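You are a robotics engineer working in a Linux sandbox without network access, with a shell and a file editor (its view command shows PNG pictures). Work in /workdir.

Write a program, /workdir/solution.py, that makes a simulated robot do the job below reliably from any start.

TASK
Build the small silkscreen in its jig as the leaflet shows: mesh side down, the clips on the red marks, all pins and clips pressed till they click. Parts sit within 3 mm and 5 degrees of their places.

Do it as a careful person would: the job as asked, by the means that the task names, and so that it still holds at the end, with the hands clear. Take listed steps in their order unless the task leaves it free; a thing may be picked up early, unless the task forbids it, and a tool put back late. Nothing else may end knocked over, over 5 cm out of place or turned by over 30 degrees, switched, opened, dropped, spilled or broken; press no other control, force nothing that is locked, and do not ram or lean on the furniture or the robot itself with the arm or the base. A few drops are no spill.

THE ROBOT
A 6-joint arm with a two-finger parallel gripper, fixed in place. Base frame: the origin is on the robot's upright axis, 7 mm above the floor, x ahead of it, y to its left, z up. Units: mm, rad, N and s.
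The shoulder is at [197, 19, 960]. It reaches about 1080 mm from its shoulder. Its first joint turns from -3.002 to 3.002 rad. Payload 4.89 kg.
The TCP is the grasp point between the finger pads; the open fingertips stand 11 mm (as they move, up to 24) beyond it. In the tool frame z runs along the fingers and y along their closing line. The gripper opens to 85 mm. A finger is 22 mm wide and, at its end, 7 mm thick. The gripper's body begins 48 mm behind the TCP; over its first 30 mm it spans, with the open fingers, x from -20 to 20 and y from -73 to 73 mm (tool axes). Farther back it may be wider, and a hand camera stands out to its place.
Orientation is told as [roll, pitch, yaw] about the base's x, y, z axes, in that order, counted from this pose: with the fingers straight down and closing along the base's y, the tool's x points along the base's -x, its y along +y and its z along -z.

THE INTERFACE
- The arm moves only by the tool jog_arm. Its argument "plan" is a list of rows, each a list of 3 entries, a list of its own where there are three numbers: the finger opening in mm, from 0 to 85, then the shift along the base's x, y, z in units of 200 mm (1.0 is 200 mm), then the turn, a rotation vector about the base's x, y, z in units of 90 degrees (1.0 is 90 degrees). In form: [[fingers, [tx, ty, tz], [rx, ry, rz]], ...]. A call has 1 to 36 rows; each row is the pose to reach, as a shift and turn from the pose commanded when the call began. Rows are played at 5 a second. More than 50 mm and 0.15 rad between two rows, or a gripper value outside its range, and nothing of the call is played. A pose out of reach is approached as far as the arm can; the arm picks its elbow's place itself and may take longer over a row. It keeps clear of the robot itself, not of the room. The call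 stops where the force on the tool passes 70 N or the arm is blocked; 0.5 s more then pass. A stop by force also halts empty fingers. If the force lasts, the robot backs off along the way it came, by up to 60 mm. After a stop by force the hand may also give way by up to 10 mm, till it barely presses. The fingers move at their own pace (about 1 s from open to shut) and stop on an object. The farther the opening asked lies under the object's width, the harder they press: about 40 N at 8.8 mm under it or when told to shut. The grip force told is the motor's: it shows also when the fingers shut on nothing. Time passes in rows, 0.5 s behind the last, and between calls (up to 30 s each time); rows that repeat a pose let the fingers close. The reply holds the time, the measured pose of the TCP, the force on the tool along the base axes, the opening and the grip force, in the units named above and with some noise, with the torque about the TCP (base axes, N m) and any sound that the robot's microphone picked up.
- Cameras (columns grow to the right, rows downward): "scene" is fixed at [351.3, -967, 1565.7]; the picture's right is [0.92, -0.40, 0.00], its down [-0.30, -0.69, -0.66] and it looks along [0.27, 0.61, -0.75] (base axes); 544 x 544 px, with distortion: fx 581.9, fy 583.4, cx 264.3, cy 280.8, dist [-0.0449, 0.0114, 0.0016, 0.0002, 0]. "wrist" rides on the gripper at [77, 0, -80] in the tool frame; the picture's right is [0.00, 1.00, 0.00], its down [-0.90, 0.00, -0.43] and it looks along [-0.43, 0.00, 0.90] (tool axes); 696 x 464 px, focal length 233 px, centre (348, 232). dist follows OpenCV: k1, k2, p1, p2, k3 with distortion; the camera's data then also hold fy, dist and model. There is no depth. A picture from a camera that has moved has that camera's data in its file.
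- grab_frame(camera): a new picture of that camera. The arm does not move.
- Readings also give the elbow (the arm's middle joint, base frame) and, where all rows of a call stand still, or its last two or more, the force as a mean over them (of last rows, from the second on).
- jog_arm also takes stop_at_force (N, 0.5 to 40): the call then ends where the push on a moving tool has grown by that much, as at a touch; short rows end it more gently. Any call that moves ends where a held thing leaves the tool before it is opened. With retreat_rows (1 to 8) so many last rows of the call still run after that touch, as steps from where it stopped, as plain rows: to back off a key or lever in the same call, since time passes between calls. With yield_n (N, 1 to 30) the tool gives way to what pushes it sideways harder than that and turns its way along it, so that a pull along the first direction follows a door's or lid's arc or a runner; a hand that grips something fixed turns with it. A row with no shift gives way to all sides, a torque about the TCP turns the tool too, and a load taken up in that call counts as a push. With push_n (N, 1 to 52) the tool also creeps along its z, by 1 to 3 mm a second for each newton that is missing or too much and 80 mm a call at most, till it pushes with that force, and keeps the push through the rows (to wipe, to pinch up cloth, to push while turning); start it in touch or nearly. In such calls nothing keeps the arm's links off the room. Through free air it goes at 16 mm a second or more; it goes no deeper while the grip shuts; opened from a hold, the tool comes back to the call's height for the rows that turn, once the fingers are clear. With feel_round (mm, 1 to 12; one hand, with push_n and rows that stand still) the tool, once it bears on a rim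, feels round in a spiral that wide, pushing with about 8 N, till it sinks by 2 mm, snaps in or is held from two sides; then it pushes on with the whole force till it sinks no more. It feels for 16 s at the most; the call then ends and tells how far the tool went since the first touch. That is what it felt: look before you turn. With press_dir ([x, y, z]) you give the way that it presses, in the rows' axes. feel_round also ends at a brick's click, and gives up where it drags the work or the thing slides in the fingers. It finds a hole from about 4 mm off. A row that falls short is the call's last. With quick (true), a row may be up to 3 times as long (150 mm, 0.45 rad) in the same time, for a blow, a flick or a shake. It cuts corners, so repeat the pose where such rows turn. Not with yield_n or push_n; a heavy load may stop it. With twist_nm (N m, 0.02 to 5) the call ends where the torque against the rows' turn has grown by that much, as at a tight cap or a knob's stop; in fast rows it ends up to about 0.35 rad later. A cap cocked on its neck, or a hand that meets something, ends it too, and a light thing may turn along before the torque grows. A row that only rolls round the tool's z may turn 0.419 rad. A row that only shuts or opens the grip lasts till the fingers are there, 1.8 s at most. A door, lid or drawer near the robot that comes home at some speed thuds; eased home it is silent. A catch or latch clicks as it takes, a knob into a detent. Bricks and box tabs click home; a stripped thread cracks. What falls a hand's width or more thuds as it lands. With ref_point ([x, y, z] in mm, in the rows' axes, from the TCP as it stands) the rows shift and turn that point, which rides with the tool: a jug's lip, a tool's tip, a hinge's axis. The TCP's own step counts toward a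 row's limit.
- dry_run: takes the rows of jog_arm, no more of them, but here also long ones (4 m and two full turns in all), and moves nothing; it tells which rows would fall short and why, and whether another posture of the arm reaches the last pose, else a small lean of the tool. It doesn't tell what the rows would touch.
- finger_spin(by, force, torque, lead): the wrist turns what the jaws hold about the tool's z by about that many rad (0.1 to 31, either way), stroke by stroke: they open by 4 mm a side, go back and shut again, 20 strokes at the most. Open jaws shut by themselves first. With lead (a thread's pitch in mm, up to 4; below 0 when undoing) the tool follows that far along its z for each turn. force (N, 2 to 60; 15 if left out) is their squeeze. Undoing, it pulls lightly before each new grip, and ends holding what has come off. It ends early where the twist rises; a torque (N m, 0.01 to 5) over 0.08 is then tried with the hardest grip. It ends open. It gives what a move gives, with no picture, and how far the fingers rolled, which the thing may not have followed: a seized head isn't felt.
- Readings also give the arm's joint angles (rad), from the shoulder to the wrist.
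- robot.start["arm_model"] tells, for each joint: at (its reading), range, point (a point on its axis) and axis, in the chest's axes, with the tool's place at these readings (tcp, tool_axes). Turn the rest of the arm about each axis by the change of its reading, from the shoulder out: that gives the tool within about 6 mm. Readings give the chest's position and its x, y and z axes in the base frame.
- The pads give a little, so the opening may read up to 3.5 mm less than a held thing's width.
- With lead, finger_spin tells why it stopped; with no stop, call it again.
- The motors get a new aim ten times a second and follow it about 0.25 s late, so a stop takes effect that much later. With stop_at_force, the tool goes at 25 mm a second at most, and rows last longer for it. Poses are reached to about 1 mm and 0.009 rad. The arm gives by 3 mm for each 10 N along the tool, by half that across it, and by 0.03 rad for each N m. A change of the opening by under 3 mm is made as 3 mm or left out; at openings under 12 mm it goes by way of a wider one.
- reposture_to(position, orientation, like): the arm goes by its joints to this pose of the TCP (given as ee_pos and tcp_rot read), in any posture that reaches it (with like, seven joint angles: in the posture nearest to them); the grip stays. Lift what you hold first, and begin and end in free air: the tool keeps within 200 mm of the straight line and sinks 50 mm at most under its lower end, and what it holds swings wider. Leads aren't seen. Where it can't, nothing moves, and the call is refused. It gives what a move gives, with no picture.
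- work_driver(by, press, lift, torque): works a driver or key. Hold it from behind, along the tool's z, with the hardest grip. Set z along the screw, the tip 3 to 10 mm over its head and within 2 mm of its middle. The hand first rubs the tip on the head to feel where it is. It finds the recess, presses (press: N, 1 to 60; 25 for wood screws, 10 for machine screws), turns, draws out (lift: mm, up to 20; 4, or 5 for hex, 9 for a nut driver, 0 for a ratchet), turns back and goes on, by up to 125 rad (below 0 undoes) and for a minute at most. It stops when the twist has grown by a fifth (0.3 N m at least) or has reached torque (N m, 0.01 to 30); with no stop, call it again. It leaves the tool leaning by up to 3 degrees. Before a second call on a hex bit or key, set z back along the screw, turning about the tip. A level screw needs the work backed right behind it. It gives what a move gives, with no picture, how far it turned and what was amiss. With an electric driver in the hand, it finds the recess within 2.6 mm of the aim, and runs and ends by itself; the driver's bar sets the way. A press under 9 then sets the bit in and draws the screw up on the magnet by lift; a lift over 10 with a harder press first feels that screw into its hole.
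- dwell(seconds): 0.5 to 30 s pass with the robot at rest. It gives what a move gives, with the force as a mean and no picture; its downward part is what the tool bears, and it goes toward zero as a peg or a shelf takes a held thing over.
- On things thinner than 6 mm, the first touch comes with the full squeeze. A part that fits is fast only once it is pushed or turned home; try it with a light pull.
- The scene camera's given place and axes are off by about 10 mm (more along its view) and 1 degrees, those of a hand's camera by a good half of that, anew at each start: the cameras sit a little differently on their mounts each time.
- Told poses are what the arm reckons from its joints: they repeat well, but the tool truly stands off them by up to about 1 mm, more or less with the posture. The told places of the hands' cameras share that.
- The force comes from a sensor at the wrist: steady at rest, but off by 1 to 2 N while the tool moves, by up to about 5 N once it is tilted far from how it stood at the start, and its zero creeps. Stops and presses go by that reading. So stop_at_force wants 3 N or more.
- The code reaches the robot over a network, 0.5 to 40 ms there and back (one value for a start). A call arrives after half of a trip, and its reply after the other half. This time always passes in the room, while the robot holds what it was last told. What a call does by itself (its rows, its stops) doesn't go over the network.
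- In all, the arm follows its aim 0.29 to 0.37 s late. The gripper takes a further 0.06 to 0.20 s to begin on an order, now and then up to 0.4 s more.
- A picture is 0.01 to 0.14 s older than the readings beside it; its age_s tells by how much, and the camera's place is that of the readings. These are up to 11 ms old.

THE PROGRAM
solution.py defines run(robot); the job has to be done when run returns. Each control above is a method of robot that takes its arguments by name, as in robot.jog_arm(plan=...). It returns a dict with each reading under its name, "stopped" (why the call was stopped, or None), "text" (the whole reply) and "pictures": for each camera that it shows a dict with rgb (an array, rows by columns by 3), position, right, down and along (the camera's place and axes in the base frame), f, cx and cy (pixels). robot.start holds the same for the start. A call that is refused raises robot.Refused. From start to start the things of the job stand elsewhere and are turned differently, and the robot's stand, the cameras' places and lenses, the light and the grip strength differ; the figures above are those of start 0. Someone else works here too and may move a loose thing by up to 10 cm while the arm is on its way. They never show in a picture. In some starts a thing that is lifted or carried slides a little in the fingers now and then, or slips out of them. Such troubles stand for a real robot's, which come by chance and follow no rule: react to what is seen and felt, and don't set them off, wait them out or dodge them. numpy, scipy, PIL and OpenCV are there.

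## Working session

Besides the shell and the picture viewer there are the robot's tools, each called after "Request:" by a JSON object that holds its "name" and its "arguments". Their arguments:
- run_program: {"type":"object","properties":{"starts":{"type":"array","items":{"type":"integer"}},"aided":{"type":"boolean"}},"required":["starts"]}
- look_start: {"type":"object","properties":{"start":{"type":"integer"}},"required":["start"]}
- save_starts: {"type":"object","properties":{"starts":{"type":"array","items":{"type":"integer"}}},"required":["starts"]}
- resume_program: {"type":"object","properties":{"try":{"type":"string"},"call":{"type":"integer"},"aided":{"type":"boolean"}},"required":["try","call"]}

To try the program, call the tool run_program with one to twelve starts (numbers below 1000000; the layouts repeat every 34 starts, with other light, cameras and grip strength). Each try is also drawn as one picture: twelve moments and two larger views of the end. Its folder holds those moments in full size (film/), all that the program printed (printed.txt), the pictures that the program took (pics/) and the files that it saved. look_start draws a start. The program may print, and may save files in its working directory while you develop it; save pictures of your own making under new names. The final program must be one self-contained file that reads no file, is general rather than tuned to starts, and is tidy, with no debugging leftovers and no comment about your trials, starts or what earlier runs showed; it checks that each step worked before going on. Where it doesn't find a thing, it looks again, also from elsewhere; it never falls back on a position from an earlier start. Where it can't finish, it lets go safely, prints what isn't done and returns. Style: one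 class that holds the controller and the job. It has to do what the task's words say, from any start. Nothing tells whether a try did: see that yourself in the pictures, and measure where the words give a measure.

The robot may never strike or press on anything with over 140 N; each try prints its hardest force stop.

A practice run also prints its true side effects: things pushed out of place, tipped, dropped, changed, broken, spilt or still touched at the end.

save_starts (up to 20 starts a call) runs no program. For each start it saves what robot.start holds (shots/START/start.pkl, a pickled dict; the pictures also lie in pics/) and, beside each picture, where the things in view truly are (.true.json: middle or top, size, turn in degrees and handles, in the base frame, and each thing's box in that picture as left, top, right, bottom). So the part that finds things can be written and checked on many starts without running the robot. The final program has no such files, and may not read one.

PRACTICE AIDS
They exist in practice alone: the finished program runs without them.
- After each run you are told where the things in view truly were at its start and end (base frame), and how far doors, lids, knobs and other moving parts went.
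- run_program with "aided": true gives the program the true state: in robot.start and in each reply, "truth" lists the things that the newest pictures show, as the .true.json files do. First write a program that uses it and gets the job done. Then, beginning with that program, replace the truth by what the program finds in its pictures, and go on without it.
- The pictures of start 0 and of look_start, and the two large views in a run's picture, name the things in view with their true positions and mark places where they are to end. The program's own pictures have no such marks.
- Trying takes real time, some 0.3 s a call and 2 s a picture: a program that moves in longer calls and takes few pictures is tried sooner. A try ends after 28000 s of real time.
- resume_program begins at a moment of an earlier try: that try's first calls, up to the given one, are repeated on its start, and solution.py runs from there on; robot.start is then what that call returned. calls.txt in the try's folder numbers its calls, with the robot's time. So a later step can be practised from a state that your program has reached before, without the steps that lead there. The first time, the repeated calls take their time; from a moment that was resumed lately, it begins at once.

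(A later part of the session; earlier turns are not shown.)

```bash
cd /workdir && sed -n 1,520p solution.py
```

```text
"""Builds the small silkscreen in its jig: long bars, short bars, pins, mesh panel, clips.

Units are mm, rad and N. Poses are 4 x 4 matrices in the robot's base frame. The jig's frame
has its origin in the middle of the board's top, x along the long bars and y away from the robot.
Parts are found and measured by fitting their edges to the hand camera's pictures.
"""
import itertools
from types import SimpleNamespace

import cv2
import numpy as np
from scipy.optimize import linprog
from scipy.spatial.transform import Rotation

X, Y, Z = np.eye(3)
SIGNS = (1, -1)
CORNERS = list(itertools.product(SIGNS, SIGNS))
DOWN = np.diag([-1.0, 1.0, -1.0])
NO_BOXES = np.zeros((0, 5, 3))

BENCH_GUESS = 738.0  # only where the search for the jig begins; its height is then seen and felt
BOARD, RACK_HEIGHT, BAR_HEIGHT, CLIP_HEIGHT, HEAD_HEIGHT = 9.0, 16.0, 20.0, 14.7, 11.0
RACK_AT = (-10.0, -165.0)  # the fixed pin rack, in the jig's frame
PAD_GIVE = 0.3
SAG = 0.1  # how far a pressing hand slips toward the robot for each mm that the arm gives
FULL_STRETCH = 806.0
HOVER = 40.0
MOST_STEPS, MOST_SETBACKS = 50, 7
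# Spots in the jig's frame from above which the bench is looked over.
SURVEY = [(-100, 40), (-300, 40), (-200, -95), (-300, -210), (-100, -210), (0, -95),
          (100, -210), (290, -210), (200, -95), (290, 40), (100, 40)]

SMALL = ("pin", "clip")
# How high over its place a part is let go, and how much higher it may stop and still have entered.
LET_GO = {"long bar": 0.0, "short bar": 0.0, "pin": 7.0, "panel": 10.0, "clip": 1.0}
ENTERED = {"long bar": 7.0, "short bar": 7.0, "pin": 8.5, "panel": 4.0, "clip": 5.0}
# Where a part is tried, in steps ahead and aside, until it enters.
SEEKING = [(0, 0), (1, 0), (-1, 0), (0, 1), (0, -1), (2, 0), (-2, 0), *CORNERS, (0, 2), (0, -2), (3, 0)]

# The ratings from which a part counts as found, as confirmed from close by, and as worth a closer look.
SURE = {"long bar": 0.55, "short bar": 0.55, "pin": 0.4, "panel": 0.5, "clip": 0.5}
CONFIRMED = {"long bar": 0.49, "short bar": 0.49, "pin": 0.35, "panel": 0.45, "clip": 0.37}
LIKELY = {"long bar": 0.35, "short bar": 0.35, "pin": 0.17, "panel": 0.3, "clip": 0.25}
# Heights over the bench at which a part may come to lie.
LEVELS = (0.0, 5.0, 9.0, 15.0, 20.0, 29.0)


# ---- Poses and boxes ----

def rot(vector):
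    return cv2.Rodrigues(np.asarray(vector, float))[0]


def rotvec(matrix):
    return Rotation.from_matrix(matrix[:3, :3]).as_rotvec()


def pose(position=(0, 0, 0), turn=(0, 0, 0)):
    """A pose from a position and a rotation vector or matrix."""
    out = np.eye(4)
    out[:3, :3] = turn if np.ndim(turn) == 2 else rot(turn)
    out[:3, 3] = position
    return out


def inverse(frame):
    return pose(-frame[:3, :3].T @ frame[:3, 3], frame[:3, :3].T)


def apply(frame, points):
    return np.asarray(points, float) @ frame[:3, :3].T + frame[:3, 3]


def shifted(frame, shift):
    return pose(frame[:3, 3] + shift, frame[:3, :3])


def nudged(frame, twist):
    """The pose shifted by twist[:3] and turned about its own origin by twist[3:]."""
    return pose(frame[:3, 3] + twist[:3], rot(twist[3:]) @ frame[:3, :3])


def difference(frame, reference):
    """The twist that nudges reference into frame."""
    return np.r_[frame[:3, 3] - reference[:3, 3], rotvec(frame @ inverse(reference))]


def heading(frame, axis=0):
    return np.arctan2(frame[1, axis], frame[0, axis])


def wrap(angle):
    return (angle + np.pi) % (2 * np.pi) - np.pi


def unit(vectors):
    return vectors / np.maximum(np.linalg.norm(vectors, axis=-1, keepdims=True), 1e-9)


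def norm(vector):
    return float(np.linalg.norm(vector))


def box(x, y, z):
    """A box from three ranges. Its rows are the three axes, the middle and the half sizes."""
    low, high = np.array([x, y, z], float).T
    return np.vstack([np.eye(3), (low + high) / 2, abs(high - low) / 2])


def beam(start, end, across, half):
    along = unit(end - start)
    return np.array([along, across, np.cross(along, across), (start + end) / 2,
                     [norm(end - start) / 2, half, half]])


def moved(frame, boxes):
    out = np.array(boxes, float)
    out[:, :4] = out[:, :4] @ frame[:3, :3].T
    out[:, 3] += frame[:3, 3]
    return out


def corners_of(boxes, margin=0.0):
    signs = np.array(list(itertools.product(SIGNS, repeat=3)))
    return boxes[:, None, 3] + (signs * (boxes[:, None, 4] + margin)) @ boxes[:, :3]


def gaps(boxes, others, far=30.0):
    """For each box its distance from the nearest of the others; below 0 where they overlap."""
    offset = others[None, :, 3] - boxes[:, None, 3]
    outside = np.maximum(abs(np.einsum("ijk,jak->ija", offset, others[:, :3])) - others[:, 4], 0)
    rough = np.linalg.norm(outside, axis=2) - np.linalg.norm(boxes[:, 4], axis=1)[:, None]
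    i, j = np.nonzero(rough < far)
    out = np.full(len(boxes), far)
    if len(i):
        a, b = boxes[i], others[j]
        mixed = unit(np.cross(a[:, :3, None], b[:, None, :3] + 1e-7)).reshape(-1, 9, 3)
        axes = np.concatenate([a[:, :3], b[:, :3], mixed], axis=1)
        span = sum(abs(axes @ c[:, :3].transpose(0, 2, 1)) @ c[:, 4, :, None] for c in (a, b))
        np.minimum.at(out, i, (abs(axes @ offset[i, j, :, None]) - span).max(axis=(1, 2)))
    return out


def first_hit(eye, points, boxes, slack=0.4):
    """At what share of the way from the eye to each point the line of sight first meets a box."""
    if len(boxes) == 0 or len(points) == 0:
        return np.full(len(points), np.inf)
    start = np.einsum("bak,bk->ba", boxes[:, :3], eye - boxes[:, 3])
    way = ((points - eye) @ boxes[:, :3].reshape(-1, 3).T).reshape(len(points), -1, 3) + 1e-9
    middle, half = -start / way, (boxes[:, 4] - slack) / abs(way)
    enter, leave = (middle - half).max(axis=2), (middle + half).min(axis=2)
    return np.where((enter < leave) & (enter > 0), enter, np.inf).min(axis=1)


# ---- Shapes: boxes for their bulk, and edge samples of (point, tangent, face normal) ----

def segment(start, end, normal):
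    start, end = np.array(start, float), np.array(end, float)
    length, along = norm(end - start), unit(end - start)
    count = int(np.clip(length / 3.5, 1, 18))
    steps = np.linspace(2.0, length - 2.0, count) if count > 1 else [length / 2]
    return [(start + step * along, along, normal) for step in steps]


def face(corners, normal):
    return sum((segment(a, b, normal) for a, b in zip(corners, corners[1:] + corners[:1])), [])


def rectangle(half_x, half_y, z, normal=Z):
    return face([(half_x, half_y, z), (-half_x, half_y, z), (-half_x, -half_y, z), (half_x, -half_y, z)], normal)


def ring(x, y, z, radius, normal=Z):
    spokes = [rot(Z * angle) @ X for angle in np.arange(12) * np.pi / 6]
    return [((x, y, z) + radius * spoke, np.cross(Z, spoke), normal) for spoke in spokes]


def prism(right_side, half):
    """The edges of a profile in x and z, given by its right side from below, drawn out along y."""
    profile = right_side + [(-x, z) for x, z in right_side[::-1]]
    edges = sum((face([(x, s * half, z) for x, z in profile], s * Y) for s in SIGNS), [])
    for (a, b), (c, d) in zip(profile, profile[1:] + profile[:1]):
        edges += face([(a, half, b), (c, half, d), (c, -half, d), (a, -half, b)], unit(np.array([d - b, 0.0, a - c])))
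    return edges


def shape(boxes, edges):
    return SimpleNamespace(boxes=np.array(boxes), edges=np.array(edges, float))


def jig_shape():
    boxes, edges = [box((-122, 122), (-97, 97), (-BOARD, 0))], rectangle(122, 97, 0)
    for s, t in CORNERS:
        boxes += [box((s * 75.2, s * 117.8), (t * 80.9, t * 92.9), (0, 9)),
                  box((s * 105.8, s * 117.8), (t * 50.4, t * 92.9), (0, 9))]
        edges += ring(s * 55, t * 89, 0.3, 3.7)
        edges += segment((s * 75.2, t * 80.9, 0), (s * 105.8, t * 80.9, 0), -t * Y)
        edges += segment((s * 105.8, t * 50.4, 0), (s * 105.8, t * 80.9, 0), -s * X)
        edges += segment((s * 75.2, t * 80.9, 0), (s * 75.2, t * 92.9, 0), -s * X)
        edges += segment((s * 105.8, t * 50.4, 0), (s * 117.8, t * 50.4, 0), -t * Y)
    return shape(boxes, edges)


def rack_shape():
    holes = sum((ring(x, 0, RACK_HEIGHT, 4.1) for x in (-66, -22, 22, 66)), [])
    return shape([box((-90, 90), (-16, 16), (0, RACK_HEIGHT))], rectangle(90, 16, RACK_HEIGHT) + holes)


def bar_shape(length, shoulder, lap):
    """A bar with half laps at both ends; lap is the range of heights that they keep."""
    low, high = (length, shoulder) if lap[0] == 0 else (shoulder, length)
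    edges = prism([(low, 0), (low, 10), (high, 10), (high, BAR_HEIGHT)], 11)
    for s in SIGNS:
        edges += ring(s * (length - 11), 0, lap[0], 4.1, -Z) + ring(s * (length - 11), 0, lap[1], 4.1)
    boxes = [box((-shoulder, shoulder), (-11, 11), (0, BAR_HEIGHT)), box((-length, length), (-11, 11), lap)]
    return shape(boxes, edges)


def panel_shape():
    boxes = [box((-82.2, 82.2), (-57.2, 57.2), (0, 1.5))]
    edges = rectangle(82.2, 57.2, 0, -Z) + rectangle(82.2, 57.2, BAR_HEIGHT) + rectangle(76.1, 51.1, BAR_HEIGHT)
    for s in SIGNS:
        boxes += [box((-82.2, 82.2), (s * 51.1, s * 57.2), (0, BAR_HEIGHT)),
                  box((s * 76.1, s * 82.2), (-57.2, 57.2), (0, BAR_HEIGHT))]
    for (s, t), x in itertools.product(CORNERS, (28, 52)):
        edges += segment((s * x, t * 51.1, BAR_HEIGHT), (s * x, t * 57.2, BAR_HEIGHT), Z) * 2
    return shape(boxes, edges)


def clip_shape():
    boxes = [box((-18.1, 18.1), (-12, 12), (12.2, CLIP_HEIGHT))]
    boxes += [box((s * 14.9, s * 18.1), (-12, 12), (0, CLIP_HEIGHT)) for s in SIGNS]
    return shape(boxes, prism([(14.9, 12.2), (14.9, 0), (18.1, 0), (18.1, CLIP_HEIGHT)], 12))


def pin_shape():
    rings = [(z, 8) for z in (11, 8, 5.5, 3, 0)] + [(11, 4)] + [(z, 4) for z in (-3, -6, -9, -12, -15)] + [(-18, 2.3)]
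    return shape([box((-7.5, 7.5), (-7.5, 7.5), (0, HEAD_HEIGHT)), box((-3.5, 3.5), (-3.5, 3.5), (-18, 0))],
                 sum((ring(0, 0, z, radius) for z, radius in rings), []))


def pin_outline(eye):
    """A pin's outline seen from the eye, both in the pin's frame, whose origin is under the head."""
    toward = unit(eye * (1, 1, 0) + 1e-6)
    side, slope = np.cross(Z, toward), eye[2] / (norm(eye[:2]) + 1e-6)
    covered = 6.9 * abs(slope) + (slope > 0)
    edges = []
    for s in SIGNS:
        edges += [(s * 8 * side + z * Z, Z) for z in (1.5, 3.5, 5.5, 7.5, 9.5)]
        edges += [(s * 4 * side - z * Z, Z) for z in np.arange(2.0, 15.0, 2.0) if z > covered or slope < 0]
        edges += [(s * 3.15 * side - 16.5 * Z, unit(s * 1.7 * side + 3 * Z))] if slope < 2 else []
    far = -toward if slope > 0 else toward
    arcs = [(HEAD_HEIGHT, 8, far, np.linspace(-1.25, 1.25, 9)), (0, 8, -far, np.linspace(-1.25, 1.25, 9))]
    for z, radius, middle, angles in arcs + ([(-18, 2.3, -far, (-0.7, 0, 0.7))] if slope < 2 else []):
        for angle in angles:
            spoke = np.cos(angle) * middle + np.sin(angle) * side
            if z != 0 or slope > 0 or abs(angle) > 0.55:
                edges.append((radius * spoke + z * Z, (-spoke[1], spoke[0], 0)))
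    return np.array([(point, tangent, unit(eye)) for point, tangent in edges])


SHAPES = {"jig": jig_shape(), "rack": rack_shape(), "long bar": bar_shape(105, 82.6, (0, 10)),
          "short bar": bar_shape(80, 57.6, (10, 20)), "panel": panel_shape(), "clip": clip_shape(), "pin": pin_shape()}

# The parts' places in the jig's frame, in the leaflet's order.
PLACES = {"long bar": [pose((0, s * 69, 0)) for s in SIGNS],
          "short bar": [pose((s * 94, 0, 0), Z * np.pi / 2) for s in SIGNS],
          "pin": [pose((s * 94, t * 69, BAR_HEIGHT)) for s, t in CORNERS],
          "panel": [pose()],
          "clip": [pose((s * 40, t * 65.6, 22.5 - CLIP_HEIGHT), Z * np.pi / 2) for s, t in CORNERS]}


def thing(kind, place):
    """A thing at a pose. slot: its place in the jig; askew: it may not lie flat; fetched: times laid elsewhere."""
    return SimpleNamespace(kind=kind, pose=place, slot=None, askew=False, fetched=0)


def points_of(item):
    return apply(item.pose, SHAPES[item.kind].edges[:, 0])


def middle_of(item):
    return points_of(item).mean(axis=0)


def bulk(things):
    return np.concatenate([NO_BOXES] + [moved(item.pose, SHAPES[item.kind].boxes) for item in things])


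def leaflet_box(foot, half=212):
    """A leaflet that leans back from the x axis of foot, with its stand behind it."""
    return moved(foot @ pose(turn=-0.44 * X), [box((-half, half), (0, 110), (0, 300))])[0]


# ---- The hand and the arm ----

def fingertip(opening):
    """How far the fingertips stand beyond the TCP."""
    return np.sqrt(57.5 ** 2 - (opening / 2 - 5.7) ** 2) - 33


def hand_boxes(opening):
    """The hand in the tool's frame; the first two boxes are the finger pads."""
    tip, y = fingertip(opening), opening / 2
    boxes = [box((-11, 11), (s * y, s * (y + 7.5)), (tip - 38, tip)) for s in SIGNS]
    for s in SIGNS:
        boxes += [box((-9, 9), (s * y, s * (y + 11)), (tip - 38, tip - 9)),
                  box((-9, 9), (s * y, s * (y + 19)), (tip - 45, tip - 18)),
                  box((-14, 14), (s * (y + 2), s * (y + 32)), (tip - 58, tip - 33)),
                  box((-20, 20), (s * (y * 0.5 + 5), s * (y * 0.65 + 46)), (-92, tip - 55)),
                  box((-20, 20), (s * (y * 0.5 + 5), s * (y * 0.3 + 61)), (-92, tip - 68))]
    return np.array(boxes + [box((-38, 38), (-40, 40), (-300, -72)), box((38, 100), (-22, 22), (-112, -70)),
                             box((-70, -38), (-20, 20), (-128, -82))])


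def posture(tool):
    """The arm's posture for a tool pose, with the elbow and the wrist up."""
    axis = tool[:3, 2]
    wrist = tool[:3, 3] - 242 * axis - (60, 0, 960)
    swing = np.arctan2(wrist[1], wrist[0]) - np.arcsin(134 / max(norm(wrist[:2]), 135))
    ahead, left = np.array([[np.cos(swing), np.sin(swing), 0], [-np.sin(swing), np.cos(swing), 0]])
    out = unit(np.cross(axis, left))
    end = wrist - 100 * out
    stretch = np.hypot(end @ ahead, end[2])
    roll = np.arctan2(out @ tool[:3, 1], -out @ tool[:3, 0])
    return SimpleNamespace(swing=swing, roll=roll, stretch=stretch, ahead=ahead, left=left, out=out, end=end,
                           feasible=280 < stretch < FULL_STRETCH and abs(roll) < 2.95 and abs(swing) < 2.9)


def arm_boxes(tool):
    """The wrist joints and the forearm in the base frame."""
    arm = posture(tool)
    spread = np.arccos(np.clip((425 ** 2 + arm.stretch ** 2 - 392 ** 2) / (2 * 425 * arm.stretch), -1, 1))
    rise = np.arctan2(arm.end[2], arm.end @ arm.ahead) + spread
    end = arm.end + (60, 0, 960)
    elbow = 425 * (np.cos(rise) * arm.ahead + np.sin(rise) * Z) + (60, 0, 960)
    return np.array([beam(end - 55 * arm.out, end + 100 * arm.out, arm.left, 38),
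                     beam(end - 185 * arm.left, end, arm.out, 42),
                     beam(end - 134 * arm.left, elbow, arm.left, 42)])


def lean_and_yaw(tool):
    """A tool's lean from straight down as a rotation vector, and its yaw within the wrist's range."""
    axis = np.cross(-Z, tool[:3, 2])
    lean = unit(axis) * np.arctan2(norm(axis), -tool[2, 2])
    arm = posture(tool)
    middle = arm.swing - arm.roll
    return lean, middle + wrap(heading(rot(-lean) @ tool[:3, :3] @ DOWN) - middle)


def tool_pose(position, yaw, lean=(0, 0, 0)):
    """A tool pose; with no lean the fingers point down and the camera lies opposite to yaw."""
    return pose(position, rot(lean) @ rot(Z * yaw) @ DOWN)


def outward(point):
    """The rotation vector that leans a tool's fingers away from the robot by 1 rad."""
    return np.cross(unit((point - 60 * X) * (1, 1, 0)), Z)


def backed(tool, distance):
    """The tool drawn upward along the faces of its pads."""
    return shifted(tool, distance * unit(Z - tool[2, 1] * tool[:3, 1]))


def between(start, goal, step=47.0, turn=0.14):
    """Poses in even steps from start to goal, turning the way that the wrist's range allows."""
    (lean, yaw), (last_lean, last_yaw) = lean_and_yaw(start), lean_and_yaw(goal)
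    shift, tilt, spin = goal[:3, 3] - start[:3, 3], last_lean - lean, last_yaw - yaw
    count = int(max(norm(shift) / step, np.hypot(norm(tilt) + 0.6 * abs(spin) * min(norm(tilt), 0.5), spin) / turn)) + 1
    shares = np.arange(1, count + 1) / count
    return [tool_pose(start[:3, 3] + shift * share, yaw + spin * share, lean + tilt * share) for share in shares]


# ---- Pictures ----

MIX = np.array([[0.58, 1.6, 1.0], [0.58, -1.6, 1.0], [0.58, 0.0, -2.0]], np.float32)
UNMIX = np.linalg.inv(MIX)
GAMMA = 2.2


def make_view(picture, tool=None, opening=0.0, mount=np.eye(4)):
    """A picture with its camera, its colours evened out for edge finding, and where the hand leaves it free."""
    light = cv2.GaussianBlur((picture["rgb"].astype(np.float32) + 5) ** GAMMA, (0, 0), 0.6)
    smooth = cv2.GaussianBlur(picture["rgb"].astype(np.float32), (0, 0), 0.6)
    told = pose(picture["position"], np.array([picture["right"], picture["down"], picture["along"]]).T)
    view = SimpleNamespace(light=light, rgb=smooth, tones=np.sqrt(smooth + 5) @ MIX, told=told, camera=told @ mount,
                           focal=np.array([picture["f"], picture.get("fy", picture["f"])]), dist=picture.get("dist"),
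                           centre=np.array([picture["cx"], picture["cy"]]), tool=tool,
                           free=np.zeros(smooth.shape[:2], np.uint8))
    view.free[3:-3, 3:-3] = 1
    if tool is not None:
        view.free[-45:] = 0
        view.free = uncovered(view, corners_of(moved(tool, hand_boxes(opening)[:-3]), 1.0))
    return view


def uncovered(view, bodies):
    """Where a view is free and none of some bodies, each given by its corners, shows in it."""
    free = view.free.copy()
    for corners in bodies:
        cv2.fillConvexPoly(free, cv2.convexHull(np.clip(project(view, corners), -3000, 3000).astype(np.int32)), 0)
    return free


def project(view, points):
    local = apply(inverse(view.camera), points)
    flat = local[..., :2] / np.maximum(local[..., 2:], 1.0)
    if view.dist is not None:
        square = np.minimum((flat ** 2).sum(axis=-1, keepdims=True), 1.0)
        flat = flat * (1 + view.dist[0] * square + view.dist[1] * square ** 2)
    return flat * view.focal + view.centre


def sample(image, pixels):
    flat = pixels.reshape(len(pixels), -1, 2).astype(np.float32)
    values = cv2.remap(image, flat, None, cv2.INTER_LINEAR, borderMode=cv2.BORDER_REPLICATE)
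    return values.reshape(pixels.shape[:-1] + image.shape[2:])


def rectify(view, image, free, frame, xs, ys):
    """The image as it lies on the x-y plane of a frame, and where on that plane it is free."""
    grid = np.dstack([*np.meshgrid(xs, ys), np.zeros((len(ys), len(xs)))])
    pixels = project(view, apply(frame, grid))
    return sample(image, pixels), sample(free, pixels)


def spot_jig(view, middle, reach, step):
    """The best match, on the level of middle, for four green guides round a plain board."""
    xs = np.arange(-reach, reach + step, step)
    image, valid = rectify(view, np.log(view.rgb + 8), view.free, pose(middle), xs, xs)
    valid = valid.astype(np.float32)
    green, warm = (image[..., 1] - image[..., 0]) * valid, (image[..., 0] - image[..., 2]) * valid
    grid = np.dstack(np.meshgrid(*[np.arange(-140, 141, step)] * 2))

    def mean(values, mask):
        return cv2.filter2D(values, -1, (mask / mask.sum()).astype(np.float32), borderType=cv2.BORDER_CONSTANT)

    best = (-np.inf, None)
    for angle in np.radians(np.arange(0, 180, step)):
        x, y = np.moveaxis(grid @ rot(Z * angle)[:2, :2], 2, 0)
        guides = (abs(x) < 119) & (abs(y) < 94) & (abs(x) > 75) & (abs(y) > 50) & ((abs(x) > 106) | (abs(y) > 81))
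        board = (abs(x) < 100) & (abs(y) < 75)
        level = mean(green, board)
        spread = np.sqrt(np.maximum(mean(green ** 2, board) - level ** 2, 0))
        weakest = np.min([mean(green, guides & (x * s > 0) & (y * t > 0)) for s, t in CORNERS], axis=0)
        score = weakest - level - 2 * spread
        score = np.minimum(score, mean(warm, board) - mean(warm, guides)) * (mean(valid, board | guides) > 0.97)
        row, column = np.unravel_index(score.argmax(), score.shape)
        if score[row, column] > best[0]:
            place = middle + np.array([xs[column], xs[row], 0])
            faces_away = (rot(Z * angle) @ Y) @ (place - 60 * X) > 0
            best = (score[row, column], pose(place, Z * (angle if faces_away else angle - np.pi)))
    return best


def true_tones(view, patches):
    """The tones of small patches, kept linear in the light within each so that blur doesn't shift an edge."""
    light = sample(view.light, patches)
    return light * (light.mean(axis=(1, 2), keepdims=True) ** (0.5 / GAMMA - 1) * 0.5 / GAMMA) @ MIX


def trace(view, item, radius, blockers):
    """Looks within radius pixels of each visible edge sample of a thing for an edge in the picture."""
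    eye = view.camera[:3, 3]
    own_eye = apply(inverse(item.pose), eye)
    if item.kind == "pin":
        edges = pin_outline(own_eye)
    else:
        edges = SHAPES[item.kind].edges
        edges = edges[(unit(own_eye - edges[:, 0]) * edges[:, 2]).sum(axis=1) > 0.3]
        blockers = np.concatenate([blockers, bulk([item])])
    if len(edges) < 4:
        return None
    points = apply(item.pose, edges[:, 0])
    keep = (sample(view.free, project(view, points)) > 0) & ((points - eye) @ view.camera[:3, 2] > 30)
    keep[keep] = first_hit(eye, points[keep], blockers) >= 1
    if keep.sum() < 4:
        return None
    edges, points = edges[keep], points[keep]
    pixels = project(view, points)
    along = unit(project(view, points + 0.3 * edges[:, 1] @ item.pose[:3, :3].T) - pixels)
    across = along[:, ::-1] * (-1, 1)
    offsets = np.arange(-radius - 1.5, radius + 1.51, 0.5)
    spots = pixels[:, None, None] + offsets[:, None, None] * across[:, None, None] \
        + np.array([-1.2, 0, 1.2])[:, None] * along[:, None, None]
    patch = sample(view.tones, spots) if item.kind == "pin" else true_tones(view, spots)
    profile, drift = patch.mean(axis=2), np.linalg.norm(patch[:, 2:-2, 2] - patch[:, 2:-2, 0], axis=2)
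    slope, offsets = np.linalg.norm(profile[:, 2:] - profile[:, :-2], axis=2), offsets[2:-2]
    before, middle, after = slope[:, :-2], slope[:, 1:-1], slope[:, 2:]
    peaks = np.where((middle >= before) & (middle >= after), middle, 0)
    pick = np.arange(len(points)), np.argmax(np.sqrt(peaks) * np.exp(-(offsets / radius) ** 2), axis=1)
    bend = np.minimum(before[pick] - 2 * middle[pick] + after[pick], -1e-6)
    miss = offsets[pick[1]] + np.clip(0.25 * (before[pick] - after[pick]) / bend, -0.5, 0.5)
    local = apply(inverse(view.camera), points)
    pull = np.c_[across, -(across * local[:, :2]).sum(axis=1) / local[:, 2]] * view.focal[0] / local[:, 2:]
    straight = peaks[pick] ** 2 / (peaks[pick] ** 2 + drift[pick] ** 2 + 0.01)
    return SimpleNamespace(edges=edges, points=points, local=local, pull=pull, miss=miss, straight=straight,
                           strength=np.clip(peaks[pick] / 0.5 - 0.4, 0, 1))


def evidence(view, item, radius, blockers):
    """Normal equations of one view for a twist of the thing and a twist of the camera on its mount."""
    seen = trace(view, item, radius, blockers)
    if seen is None:
        return np.zeros((12, 12)), np.zeros(12)
    pull = seen.pull @ view.camera[:3, :3].T
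    rows = np.c_[pull, np.cross(seen.points - item.pose[:3, 3], pull), -seen.pull, -np.cross(seen.local, seen.pull)]
    weights = seen.strength / (1 + (seen.miss / (0.3 * radius)) ** 2) / (0.35 * radius) ** 2
    matrix, vector = rows.T @ (rows * weights[:, None]), rows.T @ (weights * seen.miss)
    wobble = np.diag(np.repeat([0.15, 0.0004], 3) ** -2.0)
    share = matrix[:, 6:] @ np.linalg.inv(matrix[6:, 6:] + wobble)
    return matrix - share @ matrix[6:], vector - share @ vector[6:]


def fit(item, views, spread, radii, blockers=NO_BOXES, axes=np.eye(3)):
    """Moves a thing onto its edges in the views. spread: how far it may be off along and about axes."""
    start, frame = item.pose, np.kron(np.eye(2), axes)
    prior = frame @ np.diag(np.asarray(spread, float) ** -2) @ frame.T
    for radius in radii:
```

```bash
cd /workdir && ls -la && ls -la dev src 2>&1 | head -60; wc solution.py; find runs -type f | wc -l; find runs -type f | sort | tail -5; du -sh . ; df -h . | tail -1
```

```text
total 136
drwxr-xr-x  10 agent agent  4096 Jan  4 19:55 .
drwxr-xr-x  22 root  root   4096 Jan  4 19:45 ..
drwxr-xr-x   2 agent agent  4096 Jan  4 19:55 dev
drwxr-xr-x   2 agent agent  4096 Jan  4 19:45 pics
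drwxr-xr-x 236 agent agent 12288 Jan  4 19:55 runs
drwxr-xr-x 176 agent agent  4096 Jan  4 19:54 shots
-rw-r--r--   1 agent agent 86253 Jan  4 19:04 solution.py
drwxr-xr-x   2 agent agent  4096 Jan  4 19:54 src
drwxr-xr-x   2 agent agent  4096 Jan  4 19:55 src_bak
drwxr-xr-x   3 agent agent  4096 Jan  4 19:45 start0
drwxr-xr-x   2 agent agent  4096 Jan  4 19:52 view
dev:
total 1440
drwxr-xr-x  2 agent agent    4096 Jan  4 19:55 .
drwxr-xr-x 10 agent agent    4096 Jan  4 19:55 ..
-rw-r--r--  1 agent agent    2309 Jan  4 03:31 ba.py
-rw-r--r--  1 agent agent    3823 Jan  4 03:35 base.py
-rw-r--r--  1 agent agent    2662 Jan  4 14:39 ds.py
-rw-r--r--  1 agent agent     287 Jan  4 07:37 ed.py
-rw-r--r--  1 agent agent    1992 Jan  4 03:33 jig0.pkl
-rw-r--r--  1 agent agent    5630 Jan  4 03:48 jigs.pkl
-rwxr-xr-x  1 agent agent     264 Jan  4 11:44 lg.sh
-rw-r--r--  1 agent agent    2126 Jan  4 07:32 lib.py
-rw-r--r--  1 agent agent    2633 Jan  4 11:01 log.py
-rw-r--r--  1 agent agent    6234 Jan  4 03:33 meas.py
-rw-r--r--  1 agent agent    2456 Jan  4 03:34 meas2.py
-rwxr-xr-x  1 agent agent     140 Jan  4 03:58 mk.sh
-rw-r--r--  1 agent agent     664 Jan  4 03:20 mont.py
-rw-r--r--  1 agent agent 1105948 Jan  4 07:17 pins.pkl
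-rw-r--r--  1 agent agent     656 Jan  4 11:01 sum.py
-rw-r--r--  1 agent agent    1897 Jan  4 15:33 t1.py
-rw-r--r--  1 agent agent    1575 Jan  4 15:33 t10.py
-rw-r--r--  1 agent agent     448 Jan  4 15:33 t11.py
-rw-r--r--  1 agent agent    1308 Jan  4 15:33 t12.py
-rw-r--r--  1 agent agent     650 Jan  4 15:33 t13.py
-rw-r--r--  1 agent agent    1274 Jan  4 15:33 t14.py
-rw-r--r--  1 agent agent    1989 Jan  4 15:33 t15.py
-rw-r--r--  1 agent agent     681 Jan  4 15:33 t16.py
-rw-r--r--  1 agent agent     471 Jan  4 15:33 t17.py
-rw-r--r--  1 agent agent    1123 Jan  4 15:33 t18.py
-rw-r--r--  1 agent agent     843 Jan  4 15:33 t19.py
-rw-r--r--  1 agent agent    2882 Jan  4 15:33 t2.py
-rw-r--r--  1 agent agent    2037 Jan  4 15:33 t20.py
-rw-r--r--  1 agent agent    3344 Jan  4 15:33 t21.py
-rw-r--r--  1 agent agent     792 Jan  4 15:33 t22.py
-rw-r--r--  1 agent agent     816 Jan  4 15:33 t23.py
-rw-r--r--  1 agent agent    1074 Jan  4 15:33 t24.py
-rw-r--r--  1 agent agent     426 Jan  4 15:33 t25.py
-rw-r--r--  1 agent agent     930 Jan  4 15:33 t26.py
-rw-r--r--  1 agent agent     900 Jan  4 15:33 t27.py
-rw-r--r--  1 agent agent     957 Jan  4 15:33 t28.py
-rw-r--r--  1 agent agent     528 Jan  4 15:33 t29.py
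-rw-r--r--  1 agent agent    1072 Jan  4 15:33 t3.py
-rw-r--r--  1 agent agent    1457 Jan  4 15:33 t30.py
-rw-r--r--  1 agent agent     995 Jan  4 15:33 t31.py
-rw-r--r--  1 agent agent    1653 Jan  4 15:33 t32.py
-rw-r--r--  1 agent agent     586 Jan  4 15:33 t33.py
-rw-r--r--  1 agent agent     644 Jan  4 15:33 t34.py
-rw-r--r--  1 agent agent    1538 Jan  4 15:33 t35.py
-rw-r--r--  1 agent agent     638 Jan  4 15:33 t36.py
-rw-r--r--  1 agent agent     525 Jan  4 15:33 t37.py
-rw-r--r--  1 agent agent     736 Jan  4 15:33 t4.py
-rw-r--r--  1 agent agent     454 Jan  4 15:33 t5.py
-rw-r--r--  1 agent agent     289 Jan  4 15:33 t6.py
-rw-r--r--  1 agent agent     834 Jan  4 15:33 t7.py
-rw-r--r--  1 agent agent    1937 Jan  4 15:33 t8.py
-rw-r--r--  1 agent agent     820 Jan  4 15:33 t9.py
-rw-r--r--  1 agent agent     662 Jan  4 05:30 v1.py
-rw-r--r--  1 agent agent    1552 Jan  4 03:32 vv.py
-rw-r--r--  1 agent agent   87548 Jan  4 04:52 worlds.pkl
-rw-r--r--  1 agent agent    1161 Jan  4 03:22 x1.py
 1626 11383 86253 solution.py
7480
runs/029_start94/v079.pkl
runs/029_start94/v080.pkl
runs/029_start94/v081.pkl
runs/029_start94/v085.pkl
runs/029_start94/v089.pkl
6.5G	.
/dev/vda        252G  7.9G   74G  10% /
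```

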